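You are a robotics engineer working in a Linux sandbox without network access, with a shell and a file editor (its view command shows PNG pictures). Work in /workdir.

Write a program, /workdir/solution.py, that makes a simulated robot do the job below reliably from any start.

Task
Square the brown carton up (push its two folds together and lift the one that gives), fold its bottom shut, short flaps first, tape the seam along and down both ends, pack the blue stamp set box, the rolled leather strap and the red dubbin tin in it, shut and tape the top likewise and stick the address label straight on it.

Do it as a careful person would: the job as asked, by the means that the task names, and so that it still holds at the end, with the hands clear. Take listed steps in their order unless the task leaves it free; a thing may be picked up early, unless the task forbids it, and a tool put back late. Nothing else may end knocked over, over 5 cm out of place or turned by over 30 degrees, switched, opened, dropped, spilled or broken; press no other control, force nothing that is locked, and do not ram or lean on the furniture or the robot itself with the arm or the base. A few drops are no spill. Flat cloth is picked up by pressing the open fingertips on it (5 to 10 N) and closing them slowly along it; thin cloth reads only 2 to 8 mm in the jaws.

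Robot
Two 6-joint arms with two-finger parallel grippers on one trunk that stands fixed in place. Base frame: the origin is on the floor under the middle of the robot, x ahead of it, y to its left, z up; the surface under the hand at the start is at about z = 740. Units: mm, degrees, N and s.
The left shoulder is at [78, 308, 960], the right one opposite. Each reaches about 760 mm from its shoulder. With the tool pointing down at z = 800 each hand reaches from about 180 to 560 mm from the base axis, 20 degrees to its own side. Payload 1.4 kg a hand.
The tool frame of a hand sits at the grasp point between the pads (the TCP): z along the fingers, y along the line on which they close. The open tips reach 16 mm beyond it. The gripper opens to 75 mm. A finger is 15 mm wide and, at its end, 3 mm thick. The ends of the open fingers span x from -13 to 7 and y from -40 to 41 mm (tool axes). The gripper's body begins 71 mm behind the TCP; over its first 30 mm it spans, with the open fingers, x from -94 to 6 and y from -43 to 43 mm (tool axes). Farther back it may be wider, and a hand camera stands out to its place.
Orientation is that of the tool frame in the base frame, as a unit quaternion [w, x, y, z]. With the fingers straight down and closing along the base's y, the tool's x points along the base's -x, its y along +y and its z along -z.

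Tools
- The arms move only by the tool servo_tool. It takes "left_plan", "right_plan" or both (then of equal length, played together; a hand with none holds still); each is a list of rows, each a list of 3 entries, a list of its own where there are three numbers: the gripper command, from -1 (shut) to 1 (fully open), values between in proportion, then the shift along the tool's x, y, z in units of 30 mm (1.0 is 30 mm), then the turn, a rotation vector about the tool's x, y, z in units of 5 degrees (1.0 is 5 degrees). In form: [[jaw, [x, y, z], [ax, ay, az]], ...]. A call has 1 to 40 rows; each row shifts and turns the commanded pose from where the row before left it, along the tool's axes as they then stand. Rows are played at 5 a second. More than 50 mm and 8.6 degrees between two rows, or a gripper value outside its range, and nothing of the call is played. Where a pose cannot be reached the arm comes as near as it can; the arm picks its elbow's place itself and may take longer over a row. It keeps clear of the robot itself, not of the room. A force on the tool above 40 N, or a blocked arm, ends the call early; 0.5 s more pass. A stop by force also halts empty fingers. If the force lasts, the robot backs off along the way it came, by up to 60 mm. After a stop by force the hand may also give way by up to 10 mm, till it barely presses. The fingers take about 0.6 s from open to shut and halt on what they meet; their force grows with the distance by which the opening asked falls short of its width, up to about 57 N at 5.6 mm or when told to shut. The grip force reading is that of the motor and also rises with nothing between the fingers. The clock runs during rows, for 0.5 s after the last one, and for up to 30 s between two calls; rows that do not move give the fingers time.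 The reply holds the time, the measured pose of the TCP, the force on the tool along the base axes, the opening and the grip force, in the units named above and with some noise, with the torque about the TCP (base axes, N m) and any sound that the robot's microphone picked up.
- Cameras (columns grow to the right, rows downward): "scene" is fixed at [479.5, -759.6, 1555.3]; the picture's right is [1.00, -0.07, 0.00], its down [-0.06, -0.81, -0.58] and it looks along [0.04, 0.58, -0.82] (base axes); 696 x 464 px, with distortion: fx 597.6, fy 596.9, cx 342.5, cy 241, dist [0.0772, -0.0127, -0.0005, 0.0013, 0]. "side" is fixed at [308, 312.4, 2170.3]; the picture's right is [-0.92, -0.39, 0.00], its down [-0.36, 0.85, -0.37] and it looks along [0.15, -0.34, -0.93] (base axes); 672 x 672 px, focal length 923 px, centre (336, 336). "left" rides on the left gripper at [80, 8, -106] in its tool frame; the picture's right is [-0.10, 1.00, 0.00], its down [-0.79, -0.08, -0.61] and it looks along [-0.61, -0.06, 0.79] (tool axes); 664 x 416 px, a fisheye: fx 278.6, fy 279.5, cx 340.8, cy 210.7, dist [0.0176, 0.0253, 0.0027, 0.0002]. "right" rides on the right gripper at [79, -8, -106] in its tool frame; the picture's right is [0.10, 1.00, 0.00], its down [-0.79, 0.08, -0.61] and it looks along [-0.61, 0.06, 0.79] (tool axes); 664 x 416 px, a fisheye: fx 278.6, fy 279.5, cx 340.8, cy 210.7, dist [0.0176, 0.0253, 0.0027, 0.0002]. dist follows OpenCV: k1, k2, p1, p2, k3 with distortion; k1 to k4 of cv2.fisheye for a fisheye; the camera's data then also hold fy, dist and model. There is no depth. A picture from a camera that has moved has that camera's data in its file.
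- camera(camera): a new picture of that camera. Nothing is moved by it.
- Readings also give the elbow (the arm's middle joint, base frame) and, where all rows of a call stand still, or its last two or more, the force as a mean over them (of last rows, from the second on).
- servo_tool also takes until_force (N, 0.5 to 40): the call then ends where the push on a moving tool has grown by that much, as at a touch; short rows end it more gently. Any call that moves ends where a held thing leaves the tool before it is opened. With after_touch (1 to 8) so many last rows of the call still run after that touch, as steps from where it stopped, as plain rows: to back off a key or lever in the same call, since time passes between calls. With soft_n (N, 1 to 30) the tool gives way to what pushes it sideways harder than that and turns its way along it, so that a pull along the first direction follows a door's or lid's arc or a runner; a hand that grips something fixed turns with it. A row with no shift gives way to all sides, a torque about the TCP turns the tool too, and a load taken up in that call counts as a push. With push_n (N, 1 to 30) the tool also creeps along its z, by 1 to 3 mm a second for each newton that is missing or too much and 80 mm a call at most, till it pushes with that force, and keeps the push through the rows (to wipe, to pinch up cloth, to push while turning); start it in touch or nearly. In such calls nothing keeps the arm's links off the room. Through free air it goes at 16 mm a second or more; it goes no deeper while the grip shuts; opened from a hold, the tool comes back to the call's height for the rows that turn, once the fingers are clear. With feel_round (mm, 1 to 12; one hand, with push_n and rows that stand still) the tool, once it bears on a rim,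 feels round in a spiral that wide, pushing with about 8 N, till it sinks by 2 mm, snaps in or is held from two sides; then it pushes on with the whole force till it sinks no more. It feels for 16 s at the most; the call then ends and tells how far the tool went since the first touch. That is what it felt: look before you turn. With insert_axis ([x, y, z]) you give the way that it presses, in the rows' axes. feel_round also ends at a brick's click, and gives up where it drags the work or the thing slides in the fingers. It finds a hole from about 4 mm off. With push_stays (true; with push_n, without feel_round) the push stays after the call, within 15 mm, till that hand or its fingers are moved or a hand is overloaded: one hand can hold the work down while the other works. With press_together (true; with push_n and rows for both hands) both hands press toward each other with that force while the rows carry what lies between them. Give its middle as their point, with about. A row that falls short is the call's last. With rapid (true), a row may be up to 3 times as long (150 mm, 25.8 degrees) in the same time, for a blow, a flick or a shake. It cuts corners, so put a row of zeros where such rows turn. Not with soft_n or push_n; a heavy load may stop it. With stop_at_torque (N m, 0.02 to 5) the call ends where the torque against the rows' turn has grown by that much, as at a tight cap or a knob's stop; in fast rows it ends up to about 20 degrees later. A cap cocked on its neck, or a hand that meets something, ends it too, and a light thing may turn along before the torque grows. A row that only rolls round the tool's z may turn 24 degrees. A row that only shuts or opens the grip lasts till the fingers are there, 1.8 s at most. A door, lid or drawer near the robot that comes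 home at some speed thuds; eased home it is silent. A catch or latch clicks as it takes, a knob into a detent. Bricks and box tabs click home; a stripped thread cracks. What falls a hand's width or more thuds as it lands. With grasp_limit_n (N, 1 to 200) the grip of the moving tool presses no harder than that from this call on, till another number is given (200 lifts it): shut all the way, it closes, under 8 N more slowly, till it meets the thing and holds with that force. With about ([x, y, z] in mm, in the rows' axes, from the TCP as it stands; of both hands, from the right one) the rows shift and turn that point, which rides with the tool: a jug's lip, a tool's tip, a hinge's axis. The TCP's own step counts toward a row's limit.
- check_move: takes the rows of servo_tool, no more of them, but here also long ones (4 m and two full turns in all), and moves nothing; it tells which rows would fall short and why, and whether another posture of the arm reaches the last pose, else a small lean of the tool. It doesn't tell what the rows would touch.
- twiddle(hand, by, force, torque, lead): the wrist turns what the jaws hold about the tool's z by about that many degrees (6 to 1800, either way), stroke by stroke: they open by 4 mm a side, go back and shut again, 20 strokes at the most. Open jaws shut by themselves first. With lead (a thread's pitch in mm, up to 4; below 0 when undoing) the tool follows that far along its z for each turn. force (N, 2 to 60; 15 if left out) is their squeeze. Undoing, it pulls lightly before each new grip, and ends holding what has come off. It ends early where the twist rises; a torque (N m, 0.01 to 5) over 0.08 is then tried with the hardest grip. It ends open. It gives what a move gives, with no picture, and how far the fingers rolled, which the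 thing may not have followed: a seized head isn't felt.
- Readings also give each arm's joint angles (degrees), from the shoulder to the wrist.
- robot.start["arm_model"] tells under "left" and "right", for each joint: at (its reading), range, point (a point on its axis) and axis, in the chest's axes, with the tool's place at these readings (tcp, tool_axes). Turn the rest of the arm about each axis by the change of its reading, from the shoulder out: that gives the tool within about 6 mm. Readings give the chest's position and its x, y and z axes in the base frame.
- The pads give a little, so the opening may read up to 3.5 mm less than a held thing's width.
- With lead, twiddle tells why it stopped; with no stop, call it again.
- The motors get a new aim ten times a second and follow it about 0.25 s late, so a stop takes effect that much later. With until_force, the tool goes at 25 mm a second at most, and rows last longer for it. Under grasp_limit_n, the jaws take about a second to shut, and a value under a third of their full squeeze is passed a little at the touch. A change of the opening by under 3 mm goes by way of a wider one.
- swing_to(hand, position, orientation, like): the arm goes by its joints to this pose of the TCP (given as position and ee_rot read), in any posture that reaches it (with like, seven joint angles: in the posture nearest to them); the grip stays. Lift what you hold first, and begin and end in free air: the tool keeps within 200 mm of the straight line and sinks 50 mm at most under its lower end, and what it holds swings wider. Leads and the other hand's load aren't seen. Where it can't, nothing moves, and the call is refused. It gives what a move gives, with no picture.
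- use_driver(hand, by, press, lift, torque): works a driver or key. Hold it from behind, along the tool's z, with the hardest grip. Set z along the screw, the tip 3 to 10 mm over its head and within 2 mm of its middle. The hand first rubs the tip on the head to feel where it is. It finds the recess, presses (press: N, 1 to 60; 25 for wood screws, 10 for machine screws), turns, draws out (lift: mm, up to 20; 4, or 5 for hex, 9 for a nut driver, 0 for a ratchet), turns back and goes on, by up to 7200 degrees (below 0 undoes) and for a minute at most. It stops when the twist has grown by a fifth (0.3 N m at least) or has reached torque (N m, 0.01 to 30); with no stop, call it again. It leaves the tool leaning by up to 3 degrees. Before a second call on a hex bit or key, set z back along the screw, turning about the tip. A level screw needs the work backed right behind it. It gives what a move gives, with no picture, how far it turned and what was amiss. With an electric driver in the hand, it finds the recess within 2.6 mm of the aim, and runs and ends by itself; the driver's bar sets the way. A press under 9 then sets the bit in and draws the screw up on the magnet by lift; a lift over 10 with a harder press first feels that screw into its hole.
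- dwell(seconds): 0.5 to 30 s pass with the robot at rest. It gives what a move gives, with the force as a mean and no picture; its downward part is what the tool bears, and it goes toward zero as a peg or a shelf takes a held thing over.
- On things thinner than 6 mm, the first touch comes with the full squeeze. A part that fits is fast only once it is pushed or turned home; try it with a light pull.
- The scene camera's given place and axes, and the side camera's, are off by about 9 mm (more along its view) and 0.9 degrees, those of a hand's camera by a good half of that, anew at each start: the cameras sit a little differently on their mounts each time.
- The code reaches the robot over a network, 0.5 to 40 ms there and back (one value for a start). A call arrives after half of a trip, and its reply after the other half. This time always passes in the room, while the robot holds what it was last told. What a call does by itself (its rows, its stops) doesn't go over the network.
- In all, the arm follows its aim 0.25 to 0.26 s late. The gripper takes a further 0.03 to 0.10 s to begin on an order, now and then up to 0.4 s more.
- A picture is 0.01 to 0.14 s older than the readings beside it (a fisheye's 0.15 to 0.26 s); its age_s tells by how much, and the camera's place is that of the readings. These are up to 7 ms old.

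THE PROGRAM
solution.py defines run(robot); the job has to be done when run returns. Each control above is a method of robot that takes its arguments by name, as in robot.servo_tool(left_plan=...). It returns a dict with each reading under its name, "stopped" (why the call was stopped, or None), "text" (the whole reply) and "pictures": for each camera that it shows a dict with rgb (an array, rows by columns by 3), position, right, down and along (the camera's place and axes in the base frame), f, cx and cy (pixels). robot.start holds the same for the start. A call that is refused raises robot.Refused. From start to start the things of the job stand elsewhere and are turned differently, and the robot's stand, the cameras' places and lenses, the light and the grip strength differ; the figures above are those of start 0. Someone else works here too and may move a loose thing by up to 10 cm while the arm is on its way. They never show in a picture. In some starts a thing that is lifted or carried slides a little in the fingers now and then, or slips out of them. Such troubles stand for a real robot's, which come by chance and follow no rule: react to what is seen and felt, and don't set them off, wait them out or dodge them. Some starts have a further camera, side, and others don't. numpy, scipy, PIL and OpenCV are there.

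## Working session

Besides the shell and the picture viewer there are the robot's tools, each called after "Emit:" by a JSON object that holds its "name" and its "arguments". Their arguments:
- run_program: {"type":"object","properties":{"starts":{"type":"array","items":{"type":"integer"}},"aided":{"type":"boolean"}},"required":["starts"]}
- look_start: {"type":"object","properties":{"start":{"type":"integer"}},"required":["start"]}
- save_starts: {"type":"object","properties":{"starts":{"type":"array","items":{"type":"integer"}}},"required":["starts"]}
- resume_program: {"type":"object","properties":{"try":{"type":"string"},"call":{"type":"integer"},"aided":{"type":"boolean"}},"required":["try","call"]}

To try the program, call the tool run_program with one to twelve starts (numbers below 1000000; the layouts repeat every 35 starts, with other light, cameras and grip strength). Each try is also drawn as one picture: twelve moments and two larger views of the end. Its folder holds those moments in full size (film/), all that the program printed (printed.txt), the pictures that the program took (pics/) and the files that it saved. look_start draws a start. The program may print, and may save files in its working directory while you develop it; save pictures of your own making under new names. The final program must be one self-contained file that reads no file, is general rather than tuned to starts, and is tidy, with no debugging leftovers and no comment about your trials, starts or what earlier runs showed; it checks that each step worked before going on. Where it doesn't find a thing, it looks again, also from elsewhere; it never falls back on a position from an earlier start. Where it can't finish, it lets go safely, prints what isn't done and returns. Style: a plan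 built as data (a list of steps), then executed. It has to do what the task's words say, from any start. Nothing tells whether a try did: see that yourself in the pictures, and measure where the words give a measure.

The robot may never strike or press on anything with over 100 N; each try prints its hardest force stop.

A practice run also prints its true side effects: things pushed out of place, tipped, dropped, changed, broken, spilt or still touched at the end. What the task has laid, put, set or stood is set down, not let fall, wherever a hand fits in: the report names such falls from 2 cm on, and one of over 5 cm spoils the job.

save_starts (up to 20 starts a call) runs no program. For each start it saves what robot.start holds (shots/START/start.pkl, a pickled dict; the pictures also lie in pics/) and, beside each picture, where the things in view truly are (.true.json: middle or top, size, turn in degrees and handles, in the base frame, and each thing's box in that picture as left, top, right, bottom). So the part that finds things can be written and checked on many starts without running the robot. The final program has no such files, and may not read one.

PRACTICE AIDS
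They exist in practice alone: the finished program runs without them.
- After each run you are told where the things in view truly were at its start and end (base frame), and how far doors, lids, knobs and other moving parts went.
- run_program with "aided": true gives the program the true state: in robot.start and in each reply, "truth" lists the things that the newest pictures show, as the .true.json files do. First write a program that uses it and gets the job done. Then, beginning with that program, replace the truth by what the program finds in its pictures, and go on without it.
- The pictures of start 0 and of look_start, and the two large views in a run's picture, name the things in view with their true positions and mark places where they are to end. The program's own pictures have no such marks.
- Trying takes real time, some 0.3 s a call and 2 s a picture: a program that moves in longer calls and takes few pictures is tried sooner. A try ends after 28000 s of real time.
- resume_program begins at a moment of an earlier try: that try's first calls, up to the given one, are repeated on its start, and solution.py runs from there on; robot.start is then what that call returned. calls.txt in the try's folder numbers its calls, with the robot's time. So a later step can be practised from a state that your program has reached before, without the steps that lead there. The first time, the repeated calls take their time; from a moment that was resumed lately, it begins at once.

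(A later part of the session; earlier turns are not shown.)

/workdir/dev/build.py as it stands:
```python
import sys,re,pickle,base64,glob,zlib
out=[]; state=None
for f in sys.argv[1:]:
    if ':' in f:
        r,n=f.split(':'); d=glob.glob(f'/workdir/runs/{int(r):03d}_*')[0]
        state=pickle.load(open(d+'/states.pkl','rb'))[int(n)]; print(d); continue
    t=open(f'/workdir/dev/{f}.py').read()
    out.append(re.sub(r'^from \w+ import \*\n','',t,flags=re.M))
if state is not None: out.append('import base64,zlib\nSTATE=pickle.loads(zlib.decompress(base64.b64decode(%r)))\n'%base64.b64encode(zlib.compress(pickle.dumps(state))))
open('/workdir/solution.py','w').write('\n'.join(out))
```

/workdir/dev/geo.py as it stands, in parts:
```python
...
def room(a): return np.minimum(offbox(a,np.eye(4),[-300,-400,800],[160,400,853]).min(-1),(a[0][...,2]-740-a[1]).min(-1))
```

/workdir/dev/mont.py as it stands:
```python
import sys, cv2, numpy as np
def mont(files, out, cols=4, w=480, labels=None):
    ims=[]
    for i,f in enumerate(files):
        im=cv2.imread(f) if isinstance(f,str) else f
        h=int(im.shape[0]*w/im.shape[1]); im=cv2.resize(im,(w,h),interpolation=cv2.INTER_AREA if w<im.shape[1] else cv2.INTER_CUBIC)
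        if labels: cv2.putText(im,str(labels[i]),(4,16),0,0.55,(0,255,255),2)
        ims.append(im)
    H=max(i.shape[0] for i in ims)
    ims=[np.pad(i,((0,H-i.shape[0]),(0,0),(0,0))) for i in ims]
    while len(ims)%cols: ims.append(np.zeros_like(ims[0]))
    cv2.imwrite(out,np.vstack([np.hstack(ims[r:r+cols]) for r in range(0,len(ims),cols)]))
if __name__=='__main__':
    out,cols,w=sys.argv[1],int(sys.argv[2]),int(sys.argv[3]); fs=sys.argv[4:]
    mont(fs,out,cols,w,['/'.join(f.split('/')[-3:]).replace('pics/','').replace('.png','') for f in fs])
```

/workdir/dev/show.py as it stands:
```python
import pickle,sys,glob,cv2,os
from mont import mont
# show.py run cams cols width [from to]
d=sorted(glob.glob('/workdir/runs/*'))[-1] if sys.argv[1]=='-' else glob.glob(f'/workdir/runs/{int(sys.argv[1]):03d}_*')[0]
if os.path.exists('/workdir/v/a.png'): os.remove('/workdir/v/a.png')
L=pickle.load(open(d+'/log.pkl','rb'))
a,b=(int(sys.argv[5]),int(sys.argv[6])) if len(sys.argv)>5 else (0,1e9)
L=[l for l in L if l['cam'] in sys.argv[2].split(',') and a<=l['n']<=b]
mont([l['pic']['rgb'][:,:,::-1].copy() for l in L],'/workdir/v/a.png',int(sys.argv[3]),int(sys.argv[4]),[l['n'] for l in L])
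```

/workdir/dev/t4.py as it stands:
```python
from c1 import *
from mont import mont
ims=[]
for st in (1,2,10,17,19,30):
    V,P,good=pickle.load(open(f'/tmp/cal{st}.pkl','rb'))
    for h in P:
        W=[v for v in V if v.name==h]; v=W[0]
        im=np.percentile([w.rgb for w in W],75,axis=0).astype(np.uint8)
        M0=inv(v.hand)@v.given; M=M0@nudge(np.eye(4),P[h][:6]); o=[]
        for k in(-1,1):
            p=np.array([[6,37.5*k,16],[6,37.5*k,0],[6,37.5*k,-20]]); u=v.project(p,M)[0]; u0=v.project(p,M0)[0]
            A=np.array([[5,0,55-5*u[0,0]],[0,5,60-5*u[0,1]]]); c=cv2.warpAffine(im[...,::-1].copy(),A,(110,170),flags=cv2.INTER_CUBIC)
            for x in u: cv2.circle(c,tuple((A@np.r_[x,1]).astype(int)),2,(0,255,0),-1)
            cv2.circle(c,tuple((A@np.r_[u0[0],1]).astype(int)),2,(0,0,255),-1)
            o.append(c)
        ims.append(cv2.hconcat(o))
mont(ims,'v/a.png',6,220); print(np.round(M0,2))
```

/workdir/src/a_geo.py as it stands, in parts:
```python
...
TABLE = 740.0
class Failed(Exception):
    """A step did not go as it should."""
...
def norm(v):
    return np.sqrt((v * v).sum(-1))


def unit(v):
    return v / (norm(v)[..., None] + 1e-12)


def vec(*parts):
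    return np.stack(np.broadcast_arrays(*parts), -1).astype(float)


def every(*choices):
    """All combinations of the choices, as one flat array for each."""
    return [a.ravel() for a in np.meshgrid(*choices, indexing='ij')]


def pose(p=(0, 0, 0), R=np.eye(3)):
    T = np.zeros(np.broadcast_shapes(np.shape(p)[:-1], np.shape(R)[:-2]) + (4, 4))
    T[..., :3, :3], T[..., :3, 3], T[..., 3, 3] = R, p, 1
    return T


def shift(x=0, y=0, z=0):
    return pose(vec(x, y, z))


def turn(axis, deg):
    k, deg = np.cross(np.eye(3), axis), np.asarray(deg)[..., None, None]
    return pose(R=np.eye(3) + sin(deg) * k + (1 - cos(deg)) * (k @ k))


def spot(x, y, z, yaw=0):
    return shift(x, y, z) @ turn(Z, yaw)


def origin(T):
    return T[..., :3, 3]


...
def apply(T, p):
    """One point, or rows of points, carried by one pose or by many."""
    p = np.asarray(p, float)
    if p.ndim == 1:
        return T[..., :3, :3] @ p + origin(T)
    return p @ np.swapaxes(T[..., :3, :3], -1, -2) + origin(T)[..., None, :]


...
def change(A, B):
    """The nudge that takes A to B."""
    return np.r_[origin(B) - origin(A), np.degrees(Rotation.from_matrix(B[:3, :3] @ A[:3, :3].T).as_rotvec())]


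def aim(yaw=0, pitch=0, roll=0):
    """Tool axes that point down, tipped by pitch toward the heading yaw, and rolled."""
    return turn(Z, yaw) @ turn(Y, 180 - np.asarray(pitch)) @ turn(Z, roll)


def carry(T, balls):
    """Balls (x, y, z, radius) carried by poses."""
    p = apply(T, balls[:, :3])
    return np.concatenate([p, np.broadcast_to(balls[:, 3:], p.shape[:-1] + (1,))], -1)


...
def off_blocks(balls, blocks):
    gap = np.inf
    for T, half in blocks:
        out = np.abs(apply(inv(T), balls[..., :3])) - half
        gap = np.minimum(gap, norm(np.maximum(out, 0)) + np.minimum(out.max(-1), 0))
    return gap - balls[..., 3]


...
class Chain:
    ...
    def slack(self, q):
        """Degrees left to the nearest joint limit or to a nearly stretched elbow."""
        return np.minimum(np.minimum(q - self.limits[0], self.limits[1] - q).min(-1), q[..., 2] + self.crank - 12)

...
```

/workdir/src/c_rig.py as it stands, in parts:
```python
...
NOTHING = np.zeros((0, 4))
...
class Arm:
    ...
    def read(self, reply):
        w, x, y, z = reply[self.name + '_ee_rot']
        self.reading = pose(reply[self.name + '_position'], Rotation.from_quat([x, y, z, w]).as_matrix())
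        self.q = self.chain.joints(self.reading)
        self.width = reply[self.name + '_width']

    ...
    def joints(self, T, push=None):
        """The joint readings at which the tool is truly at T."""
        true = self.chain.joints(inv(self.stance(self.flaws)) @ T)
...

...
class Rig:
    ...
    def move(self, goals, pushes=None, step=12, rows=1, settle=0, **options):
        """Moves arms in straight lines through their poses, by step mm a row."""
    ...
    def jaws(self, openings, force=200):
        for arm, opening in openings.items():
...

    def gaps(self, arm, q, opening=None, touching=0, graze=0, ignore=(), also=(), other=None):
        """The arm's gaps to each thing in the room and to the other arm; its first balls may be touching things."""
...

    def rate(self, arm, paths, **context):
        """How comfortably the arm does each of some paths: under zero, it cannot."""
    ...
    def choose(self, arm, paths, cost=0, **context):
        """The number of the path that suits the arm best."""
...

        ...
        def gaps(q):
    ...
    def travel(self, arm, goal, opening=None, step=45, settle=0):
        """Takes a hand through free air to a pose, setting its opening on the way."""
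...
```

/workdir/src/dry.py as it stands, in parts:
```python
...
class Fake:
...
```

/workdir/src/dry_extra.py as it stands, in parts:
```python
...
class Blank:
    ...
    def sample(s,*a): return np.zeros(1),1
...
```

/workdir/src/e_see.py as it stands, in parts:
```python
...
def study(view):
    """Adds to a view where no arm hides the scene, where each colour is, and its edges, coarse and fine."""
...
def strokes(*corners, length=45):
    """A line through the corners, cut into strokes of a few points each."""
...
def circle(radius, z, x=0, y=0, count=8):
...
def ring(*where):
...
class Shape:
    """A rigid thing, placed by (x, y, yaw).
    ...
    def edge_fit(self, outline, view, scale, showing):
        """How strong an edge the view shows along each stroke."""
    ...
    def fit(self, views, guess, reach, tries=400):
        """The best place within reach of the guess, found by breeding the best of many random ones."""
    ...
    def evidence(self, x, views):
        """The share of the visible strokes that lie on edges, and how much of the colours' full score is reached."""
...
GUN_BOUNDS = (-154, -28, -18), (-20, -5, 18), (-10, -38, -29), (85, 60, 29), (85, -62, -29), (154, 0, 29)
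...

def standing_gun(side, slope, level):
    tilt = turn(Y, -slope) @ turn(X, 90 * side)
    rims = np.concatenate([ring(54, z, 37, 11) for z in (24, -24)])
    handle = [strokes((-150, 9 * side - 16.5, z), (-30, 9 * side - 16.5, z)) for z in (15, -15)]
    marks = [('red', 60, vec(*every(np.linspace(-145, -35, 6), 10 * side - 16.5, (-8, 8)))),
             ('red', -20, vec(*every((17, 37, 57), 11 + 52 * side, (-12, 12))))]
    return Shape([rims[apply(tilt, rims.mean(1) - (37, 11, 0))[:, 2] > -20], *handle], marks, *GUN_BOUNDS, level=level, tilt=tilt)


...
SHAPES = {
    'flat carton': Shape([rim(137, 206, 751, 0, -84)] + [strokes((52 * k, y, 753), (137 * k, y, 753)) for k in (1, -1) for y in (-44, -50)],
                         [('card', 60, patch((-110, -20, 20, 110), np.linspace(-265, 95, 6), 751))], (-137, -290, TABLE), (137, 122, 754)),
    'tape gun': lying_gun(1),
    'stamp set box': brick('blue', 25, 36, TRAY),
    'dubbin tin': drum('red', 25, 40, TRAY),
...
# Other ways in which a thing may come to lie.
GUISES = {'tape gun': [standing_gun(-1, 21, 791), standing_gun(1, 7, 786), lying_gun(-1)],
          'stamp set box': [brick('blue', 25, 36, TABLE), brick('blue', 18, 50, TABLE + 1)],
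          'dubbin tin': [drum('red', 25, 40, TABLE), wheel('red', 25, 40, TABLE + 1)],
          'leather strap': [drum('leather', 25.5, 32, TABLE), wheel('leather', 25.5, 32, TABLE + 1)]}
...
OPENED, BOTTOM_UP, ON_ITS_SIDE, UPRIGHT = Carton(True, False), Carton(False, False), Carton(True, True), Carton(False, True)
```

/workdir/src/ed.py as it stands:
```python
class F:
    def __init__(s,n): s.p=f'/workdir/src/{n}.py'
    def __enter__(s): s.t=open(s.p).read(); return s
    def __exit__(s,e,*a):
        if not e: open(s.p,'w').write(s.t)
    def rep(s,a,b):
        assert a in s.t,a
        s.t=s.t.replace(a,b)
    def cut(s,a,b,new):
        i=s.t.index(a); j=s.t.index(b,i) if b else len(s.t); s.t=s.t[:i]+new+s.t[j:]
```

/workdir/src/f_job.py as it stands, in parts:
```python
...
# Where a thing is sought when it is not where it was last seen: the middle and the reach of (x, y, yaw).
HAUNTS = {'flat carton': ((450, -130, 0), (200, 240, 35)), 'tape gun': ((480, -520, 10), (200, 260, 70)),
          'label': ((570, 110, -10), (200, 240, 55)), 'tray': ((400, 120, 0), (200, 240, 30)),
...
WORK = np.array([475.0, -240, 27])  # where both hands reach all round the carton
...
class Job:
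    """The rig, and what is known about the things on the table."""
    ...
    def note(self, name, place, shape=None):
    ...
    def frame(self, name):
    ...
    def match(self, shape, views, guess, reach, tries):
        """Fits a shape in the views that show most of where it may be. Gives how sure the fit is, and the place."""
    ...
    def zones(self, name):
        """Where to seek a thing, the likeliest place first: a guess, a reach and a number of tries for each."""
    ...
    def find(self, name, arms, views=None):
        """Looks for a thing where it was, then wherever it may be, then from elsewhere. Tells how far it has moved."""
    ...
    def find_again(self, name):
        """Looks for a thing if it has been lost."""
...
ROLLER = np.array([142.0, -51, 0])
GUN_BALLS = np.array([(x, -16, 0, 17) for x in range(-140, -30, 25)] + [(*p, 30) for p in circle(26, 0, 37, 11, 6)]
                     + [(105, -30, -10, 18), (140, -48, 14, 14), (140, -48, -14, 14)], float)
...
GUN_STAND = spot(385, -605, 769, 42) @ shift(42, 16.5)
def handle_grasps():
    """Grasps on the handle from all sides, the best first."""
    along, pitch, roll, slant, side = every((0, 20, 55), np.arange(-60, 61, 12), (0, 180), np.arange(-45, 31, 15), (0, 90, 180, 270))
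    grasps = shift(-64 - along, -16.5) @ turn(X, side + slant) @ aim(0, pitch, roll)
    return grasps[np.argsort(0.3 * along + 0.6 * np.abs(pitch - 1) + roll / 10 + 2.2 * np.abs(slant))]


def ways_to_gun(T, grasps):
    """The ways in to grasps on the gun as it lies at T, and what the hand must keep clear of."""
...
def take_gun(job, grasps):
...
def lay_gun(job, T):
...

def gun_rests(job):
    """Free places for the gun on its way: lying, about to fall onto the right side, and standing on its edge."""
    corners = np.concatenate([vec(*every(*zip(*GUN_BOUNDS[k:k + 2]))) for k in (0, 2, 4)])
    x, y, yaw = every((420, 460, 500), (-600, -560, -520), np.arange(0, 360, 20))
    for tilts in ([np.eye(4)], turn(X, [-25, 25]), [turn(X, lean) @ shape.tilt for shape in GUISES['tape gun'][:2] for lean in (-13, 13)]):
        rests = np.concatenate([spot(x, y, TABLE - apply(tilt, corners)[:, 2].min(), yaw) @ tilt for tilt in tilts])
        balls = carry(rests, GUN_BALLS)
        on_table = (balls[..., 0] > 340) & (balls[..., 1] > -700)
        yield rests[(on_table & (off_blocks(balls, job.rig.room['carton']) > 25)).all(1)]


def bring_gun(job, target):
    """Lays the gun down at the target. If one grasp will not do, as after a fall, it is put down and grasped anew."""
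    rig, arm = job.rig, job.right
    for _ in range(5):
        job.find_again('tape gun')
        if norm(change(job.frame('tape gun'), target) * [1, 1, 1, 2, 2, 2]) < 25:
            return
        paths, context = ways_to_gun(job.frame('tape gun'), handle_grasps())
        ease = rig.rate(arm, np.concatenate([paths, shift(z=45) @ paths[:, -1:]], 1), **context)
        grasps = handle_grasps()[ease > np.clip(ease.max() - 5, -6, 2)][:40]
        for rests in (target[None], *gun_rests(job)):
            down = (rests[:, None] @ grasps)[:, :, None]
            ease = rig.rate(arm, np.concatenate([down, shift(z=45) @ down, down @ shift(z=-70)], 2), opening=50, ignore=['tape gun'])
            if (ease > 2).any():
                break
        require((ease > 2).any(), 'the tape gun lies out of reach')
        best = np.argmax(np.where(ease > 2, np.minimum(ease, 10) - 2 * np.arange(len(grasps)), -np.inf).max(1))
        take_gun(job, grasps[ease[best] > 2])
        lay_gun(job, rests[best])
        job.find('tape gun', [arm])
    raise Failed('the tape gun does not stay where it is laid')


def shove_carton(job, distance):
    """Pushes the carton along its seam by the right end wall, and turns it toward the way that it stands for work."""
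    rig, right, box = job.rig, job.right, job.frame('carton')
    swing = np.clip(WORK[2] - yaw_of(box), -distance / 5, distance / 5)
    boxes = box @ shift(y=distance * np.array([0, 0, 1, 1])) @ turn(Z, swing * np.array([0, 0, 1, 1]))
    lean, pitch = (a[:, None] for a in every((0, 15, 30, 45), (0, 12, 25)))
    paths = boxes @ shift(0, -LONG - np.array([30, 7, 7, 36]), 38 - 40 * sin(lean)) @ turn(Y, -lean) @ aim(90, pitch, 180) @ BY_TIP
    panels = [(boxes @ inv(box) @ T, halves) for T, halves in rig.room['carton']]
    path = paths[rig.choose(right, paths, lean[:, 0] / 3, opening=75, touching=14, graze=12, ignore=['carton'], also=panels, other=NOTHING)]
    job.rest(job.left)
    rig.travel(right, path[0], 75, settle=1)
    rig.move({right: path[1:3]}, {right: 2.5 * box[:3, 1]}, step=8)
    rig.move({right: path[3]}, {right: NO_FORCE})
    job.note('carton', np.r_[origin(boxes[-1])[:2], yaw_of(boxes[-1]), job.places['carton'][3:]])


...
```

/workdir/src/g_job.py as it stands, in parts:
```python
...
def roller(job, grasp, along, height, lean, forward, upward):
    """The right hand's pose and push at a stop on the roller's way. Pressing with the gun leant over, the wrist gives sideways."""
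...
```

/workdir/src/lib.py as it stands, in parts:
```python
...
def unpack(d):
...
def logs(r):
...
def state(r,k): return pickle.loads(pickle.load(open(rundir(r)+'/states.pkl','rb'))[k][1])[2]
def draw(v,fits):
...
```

```bash
cd /workdir; python3 src/show.py 78 3 500 205-212
```

```text
(no output)
```

View /workdir/v/a.png

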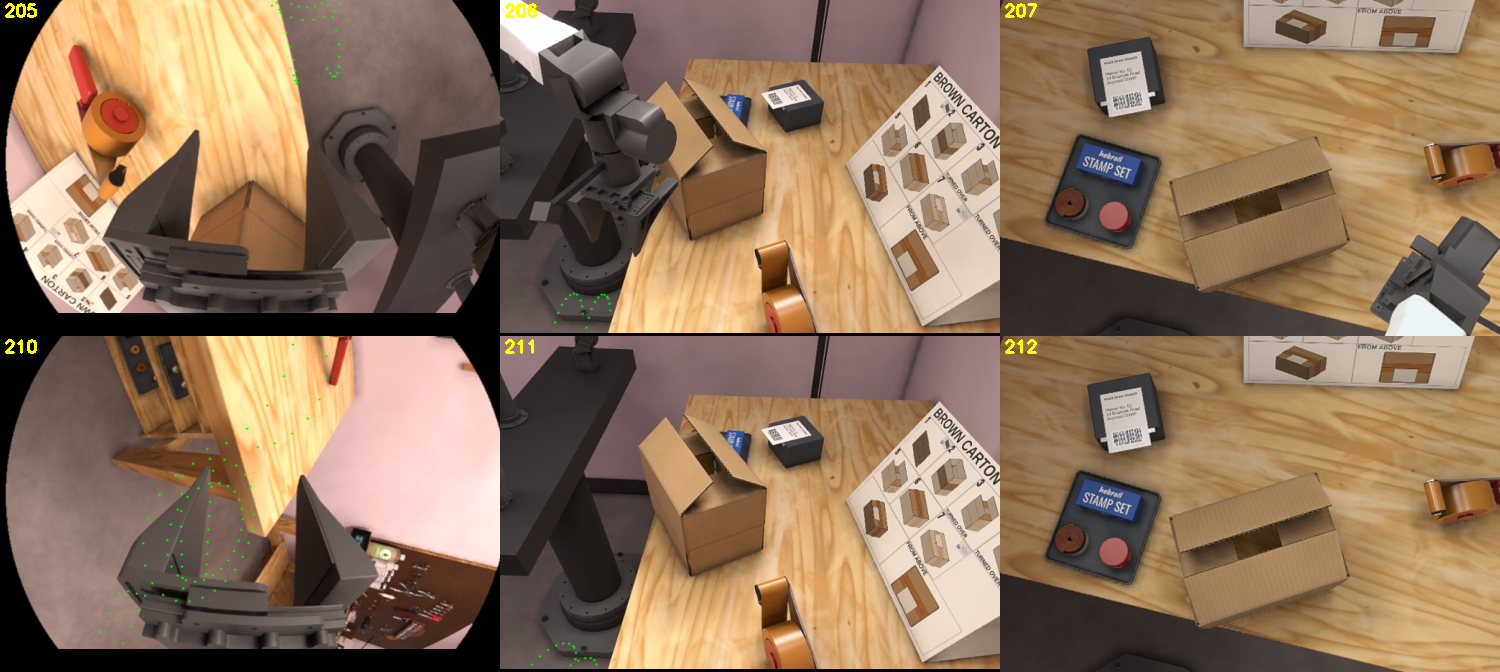

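```bash
cd /workdir; sed -n 1,150p src/e_see.py
```

```text
from d_cal import *
# ------------------------------------------------------------------------------------------------- perception
# A thing is found by moving its model until its edges lie on edges, and its marks on their colours, in all views.

ALONG = np.linspace(0.08, 0.92, 6)[:, None]


def study(view):
    """Adds to a view where no arm hides the scene, where each colour is, and its edges, coarse and fine."""
    logs = np.log(blur(view.rgb.astype(np.float32), 0.7) + 6)
    warm, yellow = blur(logs[..., 0] - logs[..., 1], 0.8), blur(logs[..., 1] - logs[..., 2], 0.8)
    light = logs[..., 1] - np.percentile(logs[..., 1], 85)
    grey = np.abs(warm) + np.abs(yellow) < 0.22
    near = np.zeros(warm.shape, np.uint8)
    for ball in view.arms:
        way = ball[:3] - origin(view.T)
        if norm(way) > ball[3] + 35 and unit(way) @ view.T[:3, 2] > 0.3:
            radius = np.arcsin((ball[3] + 14) / norm(way)) * view.focal[0] * 1.1
            cv2.circle(near, [int(u) for u in view.project(ball[:3])[0]], int(radius), 1, -1)
    hidden = (near > 0) & ((np.abs(yellow) < 0.2) & (np.abs(warm) < 0.35) | (light < -1.7)) | (view.rgb.max(-1) < 14)
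    view.open = 1 - cv2.dilate(hidden.astype(np.float32), np.ones((5, 5)))
    colours = {'red': (warm > 0.4) & (warm - 2.2 * yellow > 0.2), 'blue': warm + yellow < -0.45,
               'leather': (warm > 0.42) & (warm - yellow > 0.12) & (warm - 2.2 * yellow < 0.05),
               'white': grey & (light > -0.15), 'dark': grey & (light < -0.35),
               'tan': (warm > 0.05) & (yellow > 0.2) & (warm - yellow < 0.12)}
    texture = blur(np.abs(blur(warm + yellow, 1.5) - blur(warm + yellow, 4)), 4)
    colours['card'] = colours['tan'] & (texture < 0.0085)
    view.colours = {name: (where.astype(np.float32) - 0.4) * view.open for name, where in colours.items()}
    view.tint, view.edges = np.exp(2.2 * logs[..., 0]) - np.exp(2.2 * logs[..., 2]), []  # gloss leaves this tint as it is
    for sigma in (3.0, 0.9):
        smooth = blur(logs * view.open[..., None], sigma) / (blur(view.open, sigma)[..., None] + 1e-4)
        slope = np.stack(np.gradient(smooth, axis=(1, 0)), -1) * view.open[..., None, None]
        usual = np.moveaxis(slope[view.colours['tan'] > 0][::5], -1, 1).reshape(-1, 3)
        whiten = np.eye(3)
        for _ in range(4 if len(usual) > 100 else 0):
            size = norm(usual @ whiten.T)
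            whiten = np.linalg.inv(np.linalg.cholesky(np.cov(usual[size <= np.percentile(size, 85)].T) + 1e-9 * np.eye(3)))
        slope = (whiten.astype(np.float32) @ slope).reshape(warm.shape + (6,))
        slope /= (blur(norm(slope), 3 * sigma) + 3)[..., None]
        view.edges.append([np.ascontiguousarray(slope[..., k::2]) for k in (0, 1)])
    return view


def strokes(*corners, length=45):
    """A line through the corners, cut into strokes of a few points each."""
    found = []
    for a, b in zip(np.array(corners[:-1], float), np.array(corners[1:], float)):
        stops = np.linspace(a, b, max(round(norm(b - a) / length), 1) + 1)
        found += [p + ALONG * (q - p) for p, q in zip(stops, stops[1:])]
    return np.array(found)


def rim(half_x, half_y, z, x=0, y=0):
    return strokes(*vec(x + half_x * np.array([1, 1, -1, -1, 1]), y + half_y * np.array([1, -1, -1, 1, 1]), z))


def circle(radius, z, x=0, y=0, count=8):
    angles = np.arange(count) * 360 / count
    return vec(x + radius * cos(angles), y + radius * sin(angles), z)


def ring(*where):
    return circle(*where, count=48).reshape(8, 6, 3)


def patch(xs, ys, z):
    return vec(*every(xs, ys), z)


class Shape:
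    """A rigid thing, placed by (x, y, yaw).

    Marks are (colour, weight, points), bounds are pairs of corners, and it can be grasped every so many degrees of turn.
    """

    tilt = np.eye(4)

    def __init__(self, edges, marks, *bounds, level=0, tilt=tilt, turns=180):
        self.edges, self.marks, self.bounds = np.concatenate(edges), marks, bounds
        self.level, self.tilt, self.turns = level, tilt, turns
        self.owners = np.zeros(len(self.edges), int)

    def frame(self, x):
        return spot(x[..., 0], x[..., 1], self.level, x[..., 2]) @ self.tilt

    def parts(self, x):
        return self.frame(x)[..., None, :, :]

    def blocks(self, x):
        return [block(self.frame(x), *corners) for corners in zip(self.bounds[::2], self.bounds[1::2])]

    def showing(self, x, view):
        return np.ones(self.edges.shape[:2])

    def outline(self, x):
        T = self.parts(x)[..., self.owners, :, :]
        return self.edges @ np.swapaxes(T[..., :3, :3], -1, -2) + origin(T)[..., None, :]

    def edge_fit(self, outline, view, scale, showing):
        """How strong an edge the view shows along each stroke."""
        uv, seen = view.project(outline)
        way = unit(uv[..., -1, :] - uv[..., 0, :])
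        pixels = uv.astype(np.float32).reshape(len(uv), -1, 2)
        gx, gy = (np.einsum('nes,nesc->nec', seen * showing, cv2.remap(g, pixels, None, cv2.INTER_LINEAR).reshape(seen.shape + (3,)))
                  for g in view.edges[scale])
        return (norm(gx * way[..., 1:] - gy * way[..., :1]) / len(ALONG)) ** 1.5

    def colour_fit(self, x, view):
        T = self.frame(x)
        return sum(weight * np.multiply(*view.sample(view.colours[colour], apply(T, points))).mean(-1)
                   for colour, weight, points in self.marks)

    def fit(self, views, guess, reach, tries=400):
        """The best place within reach of the guess, found by breeding the best of many random ones."""
        random, guess, reach = np.random.default_rng(1), np.array(guess, float), np.array(reach, float)
        pool = np.r_[[guess], guess + random.uniform(-1, 1, (tries, len(guess))) * reach]
        for scale, keep, widest, rounds in ((0, 30, 1.0, 4), (0, 10, 0.5, 3), (1, 8, 0.3, 4), (1, 4, 0.1, 4)):
            showing = [self.showing(pool[0], view) for view in views]

            def score(x):
                outline = self.outline(x)
                edges = sum(self.edge_fit(outline[:, s.any(1)], v, scale, s[s.any(1)]).sum(-1) for v, s in zip(views, showing))
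                colour = sum(self.colour_fit(x, v) for v in views) if self.marks or tries > 400 else 0
                return edges + colour - (((x - guess) / (reach + 1e-9)) ** 2).sum(-1)
            scores = score(pool)
            for _ in range(rounds):
                best = np.argsort(-scores)[:keep]
                size = widest * 0.04 ** random.random((120, 1)) * (random.random((120, len(guess))) < 0.5)
                young = pool[random.choice(best, 120)] + random.normal(size=size.shape) * size * reach
                young = np.clip(young, guess - reach, guess + reach)
                pool, scores = np.r_[pool[best], young], np.r_[scores[best], score(young)]
            pool = pool[np.argsort(-scores)[:40]]
        return pool[0]

    def evidence(self, x, views):
        """The share of the visible strokes that lie on edges, and how much of the colours' full score is reached."""
        hits = count = colour = full = 1e-6
        outline = self.outline(x[None])
        for view in views:
            showing = self.showing(x, view)
            plain = (np.multiply(*view.sample(view.open, outline[0])) * showing).mean(-1) > 0.8
            hits += (self.edge_fit(outline, view, 1, showing)[0] > 0.6)[plain].sum()
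            count += plain.sum()
            colour += np.sum(self.colour_fit(x[None], view))
            for _, weight, points in self.marks:
                full += max(0.6 * weight, -0.4 * weight) * np.multiply(*view.sample(view.open, apply(self.frame(x[None]), points))).mean()
        return hits / (count + 1), colour / (full + 2)


def brick(colour, half_width, height, level):
```

```bash
cd /workdir/src; cat > /tmp/e.py <<'E'
from ed import *
with F('e_see') as f:
    f.cut('''        """The share of the visible strokes''',"\n\ndef brick",'''        """The share of the visible strokes that lie on edges, and how much of the colours' full score is reached."""
        hits = count = 1e-6
        outline, colour, full = self.outline(x[None]), np.zeros(len(self.marks)), np.zeros(len(self.marks))
        for view in views:
            showing = self.showing(x, view)
            plain = (np.multiply(*view.sample(view.open, outline[0])) * showing).mean(-1) > 0.8
            hits += (self.edge_fit(outline, view, 1, showing)[0] > 0.6)[plain].sum()
            count += plain.sum()
            for k, (name, weight, points) in enumerate(self.marks):
                points = apply(self.frame(x[None]), points)
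                colour[k] += weight * np.multiply(*view.sample(view.colours[name], points)).mean()
                full[k] += max(0.6 * weight, -0.4 * weight) * np.multiply(*view.sample(view.open, points)).mean()
        own = [weight > 0 for _, weight, _ in self.marks]  # the mere lack of a colour does not prove a thing
        return hits / (count + 1), min(colour.sum() / (full.sum() + 2), 0.3 + colour[own].sum() / (full[own].sum() + 2))
''')
with F('f_job') as f:
    f.rep("'tape gun': ((480, -520, 10), (200, 260, 70))","'tape gun': ((500, -520, 10), (230, 260, 70))")
E
python3 - < /tmp/e.py; cd ..; python3 src/build.py from=48.21:5 exp=gun2 trace=1-19; cat > /tmp/t7.py <<'E'
import sys; sys.path.insert(0,'/workdir/src')
from lib import *
import time
L,F=logs('78'); job=state('77.21',5); job.shapes.update(SHAPES); job.guises['tape gun']=[SHAPES['tape gun'],*GUISES['tape gun']]
V=[study(unpack(L[n])) for n in (205,206,207)]
fits=[]
for z in job.zones('tape gun')[1:]:
  for s in job.guises['tape gun']:
    t=time.time(); su,p=job.match(s,V,np.array(z[0],float),np.array(z[1],float),z[2]); print(round(su,2),p,s.evidence(p,V),round(time.time()-t,1)); fits.append((su,s,p))
su,s,p=max(fits,key=lambda f:f[0])
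cv2.imwrite('/workdir/v/a.png',np.hstack([cv2.resize(draw(V[0],[(s,p)])[30:300,50:250],None,fx=2.5,fy=2.5),cv2.resize(draw(V[1],[(s,p)])[-270:,250:500],None,fx=2.5,fy=2.5)]))
job.note('tape gun',p,s); paths,c=ways_to_gun(job.frame('tape gun'),handle_grasps()); print(apply(job.frame('tape gun'),(-64,-16,0)),job.rig.rate(job.right,paths,**c,other=NOTHING).max())
E
python3 /tmp/t7.py
```

```text
resume 048_start21 171
-0.31 [ 416.5 -658.8   90.2] (np.float64(0.04545458884297324), np.float64(-0.3122448493023308)) 0.5
0.25 [ 324.2 -639.3   87. ] (np.float64(0.1666667129629604), np.float64(0.3)) 0.3
-0.1 [ 332.4 -637.9   91.6] (np.float64(0.2631579335180035), np.float64(-0.10000000000000003)) 0.3
-0.31 [ 411.  -653.9  115.1] (np.float64(0.04347830245746511), np.float64(-0.312244936884666)) 0.5
0.21 [ 670.4 -603.7  106.4] (np.float64(0.14000001719999966), np.float64(0.316749610711093)) 0.5
0.43 [ 669.5 -583.7  109.4] (np.float64(0.28571430612244847), np.float64(0.9705881721833173)) 0.3
0.09 [ 706.  -592.5   99.4] (np.float64(0.057142884081631894), np.float64(0.9354032488430247)) 0.3
0.26 [ 685.6 -754.3 -100. ] (np.float64(0.17647063667819787), np.float64(0.5828091768348742)) 0.5
[ 691.2 -645.5  783. ] 0.25158809245312597
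```

View /workdir/v/a.png

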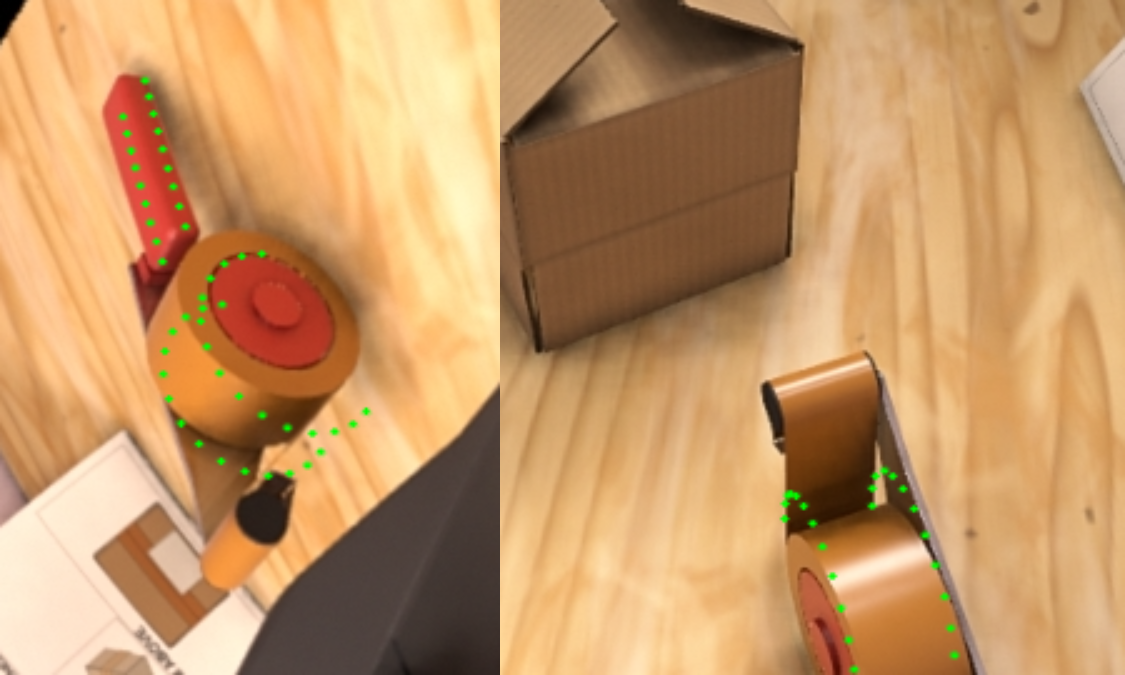

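```bash
cd /workdir/src; cat > /tmp/e.py <<'E'
from ed import *
with F('e_see') as f:
    f.cut("def standing_gun","\n\nTRAY =",'''def standing_gun(side, slope, level):
    tilt = turn(Y, -slope) @ turn(X, 90 * side)
    rims = np.concatenate([ring(54, 24, 37, 11), ring(54, -24, 37, 11), ring(37.5, 24, 37, 11)])
    handle = strokes(*[(x, 9 * side - 16.5, z) for x, z in ((-30, 15), (-152, 15), (-152, -15), (-30, -15))])
    marks = [('red', 50, vec(*every(np.linspace(-145, -35, 6), 10 * side - 16.5, (-8, 8)))), ('red', 15, circle(27, 26, 37, 11)),
             ('red', -20, np.r_[vec(*every((17, 37, 57), 11 + 52 * side, (-12, 12))), circle(46, 26, 37, 11)])]
    return Shape([rims[apply(tilt, rims.mean(1) - (37, 11, 0))[:, 2] > -20], handle], marks, *GUN_BOUNDS, level=level, tilt=tilt)
''')
    f.rep("standing_gun(-1, 21, 791)","standing_gun(-1, 21, 790)")
E
python3 - < /tmp/e.py; cd ..; python3 src/build.py from=48.21:5 exp=gun2 trace=1-19; python3 /tmp/t7.py | tail -5; python3 - <<'E'
import sys; sys.path.insert(0,'/workdir/src')
from lib import *
L,F=logs('78'); print([L[n]['truth'].get('red tape gun') for n in (205,)])
V=[study(unpack(L[n])) for n in (205,206,207)]
for sl in (15,18,21,24):
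  for lv in (786,790,794):
    s=standing_gun(-1,sl,lv); p=s.fit(V,(675,-604,114),(20,20,8)); print(sl,lv,p,np.round(s.evidence(p,V),2)*100)
E
```

```text
resume 048_start21 171
0.21 [ 670.4 -603.7  106.4] (np.float64(0.14000001719999966), np.float64(0.316749610711093)) 0.5
0.67 [ 676.1 -598.   114.2] (np.float64(0.6458333407118054), np.float64(0.6696971692559321)) 0.5
0.2 [ 728.8 -586.3   91.7] (np.float64(0.13461540125739613), np.float64(0.41091009961859953)) 0.5
0.26 [ 685.6 -754.3 -100. ] (np.float64(0.17647063667819787), np.float64(0.5828091768348742)) 0.5
[ 702.9 -657.7  782. ] -14.343383586652351
[{'name': 'red tape gun', 'centre': [675.0, -604.0, 789.0], 'size': [307.0, 125.0, 58.0], 'yaw': 114.0, 'tilt': 90, 'foot_top_z': [676.0, 903.0], 'handles': [[713.0, -689.0, 772.0]]}]
15 786 [ 670.4 -586.2  111.5] [33. 56.]
15 790 [ 669.4 -584.3  109.3] [36. 55.]
15 794 [ 667.3 -584.   108.4] [36. 48.]
18 786 [ 677.3 -600.   111.9] [55. 52.]
18 790 [ 675.5 -601.1  110.5] [60. 54.]
18 794 [ 672.8 -599.9  109.4] [44. 58.]
21 786 [ 677.9 -599.2  114.5] [57. 62.]
21 790 [ 676.1 -598.   114.2] [60. 67.]
21 794 [ 673.2 -596.4  113.8] [48. 68.]
24 786 [ 676.7 -599.4  113.4] [53. 64.]
24 790 [ 676.1 -597.5  116.2] [65. 70.]
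24 794 [ 675.2 -599.7  115. ] [53. 71.]
```

```bash
cd /workdir/src; cat > /tmp/e.py <<'E'
from ed import *
with F('e_see') as f: f.rep("standing_gun(-1, 21, 790)","standing_gun(-1, 23, 790)")
with F('f_job') as f:
    f.rep("every((0, 20, 55), np.arange(-60, 61, 12)","every((0, 20, 55, -22), np.arange(-60, 61, 12)")
    f.rep("0.3 * along + 0.6","np.maximum(0.3 * along, -along) + 0.6")
E
python3 - < /tmp/e.py; cd ..; python3 src/build.py from=48.21:5 exp=gun2 trace=1-19; cat >> /tmp/t7.py <<'E'
e=job.rig.rate(job.right,paths,**c,other=NOTHING)
for k in np.argsort(-e)[:6]:
    g=handle_grasps()[k]; q=job.right.joints(paths[k]); print(k,round(e[k]),origin(g),np.round(g[:3,2]*100),np.round(g[:3,1]*100),job.right.chain.slack(q),job.rig.gaps(job.right,q,**c,other=NOTHING).min(0)[[0,3,-2]])
E
python3 /tmp/t7.py | tail -7
```

```text
resume 048_start21 171
[ 704.7 -657.2  779.7] -11.82725067037893
511 -12 [-42.  -16.5   0. ] [-59.   0. -81.] [   0. -100.   -0.] [18.3 17.5  3. ] [-11.8  77.1 -10. ]
102 -18 [-42.  -16.5   0. ] [-21.   0. -98.] [  0. 100.   0.] [33.3 29.3 15.2] [  0.5  59.5 -18. ]
652 -20 [-42.  -16.5   0. ] [-41.  24. -88.] [ 0. 97. 26.] [22.2 24.3 20. ] [ 17.3  58.6 -19.7]
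31 -23 [-64.  -16.5   0. ] [-41.   0. -91.] [  0. 100.   0.] [40.2 31.4 13.6] [  2.9  51.1 -22.9]
163 -26 [-42.  -16.5   0. ] [-41.   0. -91.] [  0. 100.   0.] [37.4 40.5 28.4] [ 11.5  50.3 -26. ]
1483 -26 [-42.  -16.5   0. ] [-59.  40. -70.] [ 0. 87. 50.] [12.2 13.5  9.3] [ 16.9  37.8 -26.2]
```

```bash
cd /workdir/src; grep -n "^def aim" -A5 a_geo.py; cat /tmp/t4.py | cut -c1-200; cat > /tmp/e.py <<'E'
from ed import *
with F('f_job') as f:
    f.rep("np.arange(-45, 31, 15), (0, 90, 180, 270))","(0, 12, -12), (0, 90, 180, 270))")
    f.rep("roll / 10 + 2.2 * np.abs(slant))]","roll / 10 + 3 * np.abs(slant))]")
    f.cut("def gun_rests","def shove_carton",'''def gun_rests(job):
    """Free places for the gun on its way: lying, about to fall onto the right side, and standing on its edge."""
    corners = np.concatenate([circle(54, z, 37, 11, 24) for z in (-27, 27)] + [vec(*every(*zip(*GUN_BOUNDS[k:k + 2]))) for k in (0, 4)])
    x, y, yaw = every((420, 460, 500), (-600, -560, -520), np.arange(0, 360, 20))
    on_roll, on_roller = (shape.tilt for shape in GUISES['tape gun'][:2])
    for tilts in ([np.eye(4)], [turn(X, 42) @ on_roll, turn(X, -42) @ on_roller], [turn(X, -8) @ on_roll]):
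        rests = np.concatenate([spot(x, y, TABLE - apply(tilt, corners)[:, 2].min(), yaw) @ tilt for tilt in tilts])
        balls = carry(rests, GUN_BALLS)
        on_table = (balls[..., 0] > 340) & (balls[..., 1] > -700)
        yield rests[(on_table & (off_blocks(balls, job.rig.room['carton']) > 25)).all(1)]


def drag_gun(job):
    """Pulls the gun nearer: by its roll if it stands on its edge, else by its roller."""
    rig, arm, T = job.rig, job.right, job.frame('tape gun')
    around, pitch, roll = every(np.arange(0, 360, 10), (20, 35, 50), (0, 180))
    if abs(T[2, 2]) < 0.5:
        grasps = T @ shift(37, 11) @ turn(Z, around) @ shift(42) @ aim(180, 90, roll + 90)
    else:
        grasps = pose(apply(T, ROLLER) + 12 * Z) @ aim(around, pitch, roll)
    way = 110 * unit((origin(GUN_STAND) - origin(T)) * [1, 1, 0]) + 3 * Z
    paths = pose(np.outer([0, 0, 1, 1], way)) @ grasps[:, None] @ shift(z=np.array([-60, 0, 0, -60]))
    path = paths[rig.choose(arm, paths, 10 * grasps[:, 2, 2], opening=75, touching=6, graze=8)]
    rig.travel(arm, path[0], 75, settle=2)
    rig.move({arm: path[1]}, settle=1)
    rig.jaws({arm: 0}, force=20)
    rig.move({arm: path[2]}, step=8)
    rig.jaws({arm: 75})
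    rig.move({arm: path[3]})
    job.note('tape gun', job.places['tape gun'] + way * [1, 1, 0])


def bring_gun(job, target):
    """Lays the gun down at the target. If one grasp will not do, as after a fall, it is put down and grasped anew."""
    rig, arm = job.rig, job.right
    for _ in range(7):
        job.find_again('tape gun')
        if norm(change(job.frame('tape gun'), target) * [1, 1, 1, 2, 2, 2]) < 25:
            return
        paths, context = ways_to_gun(job.frame('tape gun'), handle_grasps())
        ease = rig.rate(arm, np.concatenate([paths, shift(z=45) @ paths[:, -1:]], 1), **context)
        grasps = handle_grasps()[ease > np.clip(ease.max() - 5, -6, 2)][:40]
        for rests in (target[None], *gun_rests(job)):
            down = (rests[:, None] @ grasps)[:, :, None]
            ease = rig.rate(arm, np.concatenate([down, shift(z=45) @ down, down @ shift(z=-70)], 2), opening=50, ignore=['tape gun'])
            if (ease > 2).any():
                best = np.argmax(np.where(ease > 2, np.minimum(ease, 10) - 2 * np.arange(len(grasps)), -np.inf).max(1))
                take_gun(job, grasps[ease[best] > 2])
                lay_gun(job, rests[best])
                break
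        else:
            drag_gun(job)
        job.find('tape gun', [arm])
    raise Failed('the tape gun does not stay where it is laid')


''')
E
python3 - < /tmp/e.py; cd ..; python3 src/build.py from=48.21:5 exp=gun2 trace=1-19
```

```text
110:def aim(yaw=0, pitch=0, roll=0):
111-    """Tool axes that point down, tipped by pitch toward the heading yaw, and rolled."""
112-    return turn(Z, yaw) @ turn(Y, 180 - np.asarray(pitch)) @ turn(Z, roll)
113-
114-
115-def carry(T, balls):
import sys; sys.argv=['x']; sys.path.insert(0,'/workdir/src'); exec(open('/workdir/src/dry.py').read())
R=np.random.default_rng(3); G=[SHAPES['tape gun'],*GUISES['tape gun']]
lay0=S.lay_gun
for g in range(4):
    o=[]
    for i in range(7):
        job=Job(Fake(5)); job.lay=layout(5); job.rig.worst={}; job.note('carton',np.r_[WORK,0,52,88,52,88],BOTTOM_UP); job.guises['tape gun']=G
        while 1:
            p=R.uniform((380,-660,0),(580,-480,360)); job.note('tape gun',p,G[g])
            if off_blocks(carry(job.frame('tape gun'),GUN_BALLS),job.rig.room['carton']).min()>5: break
        job.right.goal=job.right.command=job.rig.robot.T['right']=shift(290,-450,980)@aim(0,10); job.rig.wait(1)
        n=[]; S.lay_gun=lambda j,T:(lay0(j,T),n.append(G.index(j.shapes['tape gun']))); t0=time.time()
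        try: bring_gun(job,GUN_STAND); o.append(f'{n}{time.time()-t0:.0f}s')
        except Failed as e: o.append(f'{I(p)}{n}{e}')
    print(g,*o)
resume 048_start21 171
```

```bash
cd /workdir; sed -i 's/turn(X, 42) @ on_roll, turn(X, -42)/turn(X, 48) @ on_roll, turn(X, -48)/' src/f_job.py; python3 src/build.py trace=99-99; sed -i 's/(380,-660,0),(580,-480,360)/(420,-660,20),(690,-480,170)/' /tmp/t4.py; python3 /tmp/t4.py
```

```text
0 [0]1s [0]0s [0]1s [0]0s [0]1s [0]1s [0]0s
1 [0, 0]1s [0, 0]1s [0, 0]9s [0, 0]1s 671,-623,115[]the right hand has no room to work [0, 0]1s [0, 0]1s
2 604,-512,84[]the right hand has no room to work [0, 0]1s 649,-589,92[]the right hand has no room to work [0, 0]1s 655,-610,104[]the right hand has no room to work [0, 0]1s 469,-526,133[]the tape gun does not stay where it is laid
3 [1, 0, 0]2s [1, 0, 0]4s [1, 0, 0]4s [1, 0, 0]2s [1, 0, 0]2s [1, 0, 0]2s [1, 0, 0]3s
```

```bash
cd /workdir; cat > /tmp/t8.py <<'E'
import sys; sys.argv=['x']; sys.path.insert(0,'/workdir/src'); exec(open('/workdir/src/dry.py').read())
G=[SHAPES['tape gun'],*GUISES['tape gun']]
for g,p in ((1,(675,-604,114)),(1,(671,-623,115)),(2,(604,-512,84)),(2,(655,-610,104))):
    job=Job(Fake(5)); job.note('carton',np.r_[WORK,0,52,88,52,88],BOTTOM_UP); job.note('tape gun',p,G[g]); T=job.frame('tape gun'); rig=job.rig; arm=job.right
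    around,lean,roll=every(np.arange(0,360,10),(0,12,-12,22,-22),(0,180))
    gr=T @ shift(37, 11) @ turn(Z, around) @ shift(46) @ aim(180, 90+lean, roll + 90)
    paths=gr[:,None]@shift(z=np.array([-60,0]))
    e=rig.rate(arm,paths,opening=75,touching=6,graze=8)
    for k in np.argsort(-e)[:3]: print(g,p,around[k],lean[k],roll[k],round(e[k]),np.round(gr[k,2,2],2),arm.chain.slack(arm.joints(paths[k])),rig.gaps(arm,arm.joints(paths[k]),75,6,8).min(0))
E
python3 /tmp/t8.py
```

```text
1 (675, -604, 114) 0 12 180 -4 -0.38 [22.4 16.4] [ 23.6 136.6  77.3  36.3  -4.3  -1.    inf 439.6]
1 (675, -604, 114) 350 -12 180 -5 -0.53 [55.5 46.8] [ 54.6 170.   66.3  58.8   6.5  -5.    inf 481.4]
1 (675, -604, 114) 330 -12 180 -6 -0.78 [24.3  2.1] [113.8 136.1  63.9  52.2  37.6  -6.1   inf 497.6]
1 (671, -623, 115) 0 -12 180 -1 -0.38 [51.9 55.4] [ 23.6 169.5  66.1  65.5   2.6  -1.    inf 480.8]
1 (671, -623, 115) 350 -12 180 -5 -0.53 [58.4 47.4] [ 54.6 169.8  64.6  64.1  22.1  -5.    inf 488.9]
1 (671, -623, 115) 0 -22 180 -7 -0.36 [49.8 55.1] [ 21.3 172.6  63.6  74.6  14.1  -6.6   inf 492.2]
2 (604, -512, 84) 100 22 180 22 -0.89 [17.1 19.6] [123.8 167.1  59.9 100.5  57.4  22.5   inf 503.6]
2 (604, -512, 84) 80 22 0 22 -0.93 [28.8 25.2] [117.9 166.4  60.3 102.6  28.1  22.5   inf 508.2]
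2 (604, -512, 84) 90 22 180 20 -0.92 [18.8 20.1] [120.  174.9  63.7  98.   42.3  19.9   inf 493. ]
2 (655, -610, 104) 50 22 0 25 -0.78 [34.7 18.6] [125.6 154.2  61.   69.4  43.8  24.6   inf 505.8]
2 (655, -610, 104) 40 12 0 24 -0.72 [32.1 18.2] [103.8 153.1  65.5  62.4  24.4  24.1   inf 489.1]
2 (655, -610, 104) 40 22 0 23 -0.68 [51.5 37.3] [ 99.5 169.4  62.7  71.4  23.8  22.7   inf 496.9]
```

```bash
cd /workdir/src; cat > /tmp/e.py <<'E'
from ed import *
with F('f_job') as f:
    f.cut('''    """Pulls the gun nearer''',"    way = 110",'''    """Pulls the gun nearer by its roller or, if that is down on the table, by its roll."""
    rig, arm, T = job.rig, job.right, job.frame('tape gun')
    around, lean, roll = every(np.arange(0, 360, 10), (0, 15, -15), (0, 180))
    hub, radius = (ROLLER, 0) if T[2, 1] < 0 else ((37, 11, 0), 46)
    if abs(T[2, 2]) < 0.5:
        grasps = T @ pose(hub) @ turn(Z, around) @ shift(radius) @ aim(180, 90 + lean, roll + 90)
    else:
        grasps = pose(apply(T, ROLLER) + 12 * Z) @ aim(around, 35 + lean, roll)
''')
    f.rep("rig.choose(arm, paths, 10 * grasps[:, 2, 2], opening=75, touching=6, graze=8)","rig.choose(arm, paths, np.abs(lean) / 2, opening=75, touching=6, graze=8, ignore=['tape gun'], also=parts)")
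    f.rep("""    paths = pose(np.outer([0, 0, 1, 1], way)) @ grasps[:, None] @ shift(z=np.array([-60, 0, 0, -60]))
""","""    stops = pose(np.outer([0, 0, 1, 1], way))
    paths = stops @ grasps[:, None] @ shift(z=np.array([-60, 0, 0, -60]))
    parts = [(stops @ part, halves) for part, halves in rig.room['tape gun']]
""")
E
python3 - < /tmp/e.py; cd ..; python3 src/build.py;  python3 /tmp/t4.py; python3 src/build.py from=48.21:5 exp=gun2 trace=1-19
```

```text
0 [0]1s [0]0s [0]1s [0]0s [0]0s [0]1s [0]0s
1 [0, 0]1s [0, 0]1s [0, 0]1s [0, 0]1s [0, 0]1s [0, 0]1s [0, 0]1s
2 [0, 0]2s [0, 0]1s 649,-589,92[]the right hand finds no free way [0, 0]1s 655,-610,104[]the right hand has no room to work [0, 0]1s 469,-526,133[]the tape gun does not stay where it is laid
3 [1, 0, 0]1s [1, 0, 0]3s [1, 0, 0]3s [1, 0, 0]1s [1, 0, 0]1s [1, 0, 0]1s [1, 0, 0]3s
resume 048_start21 171
```

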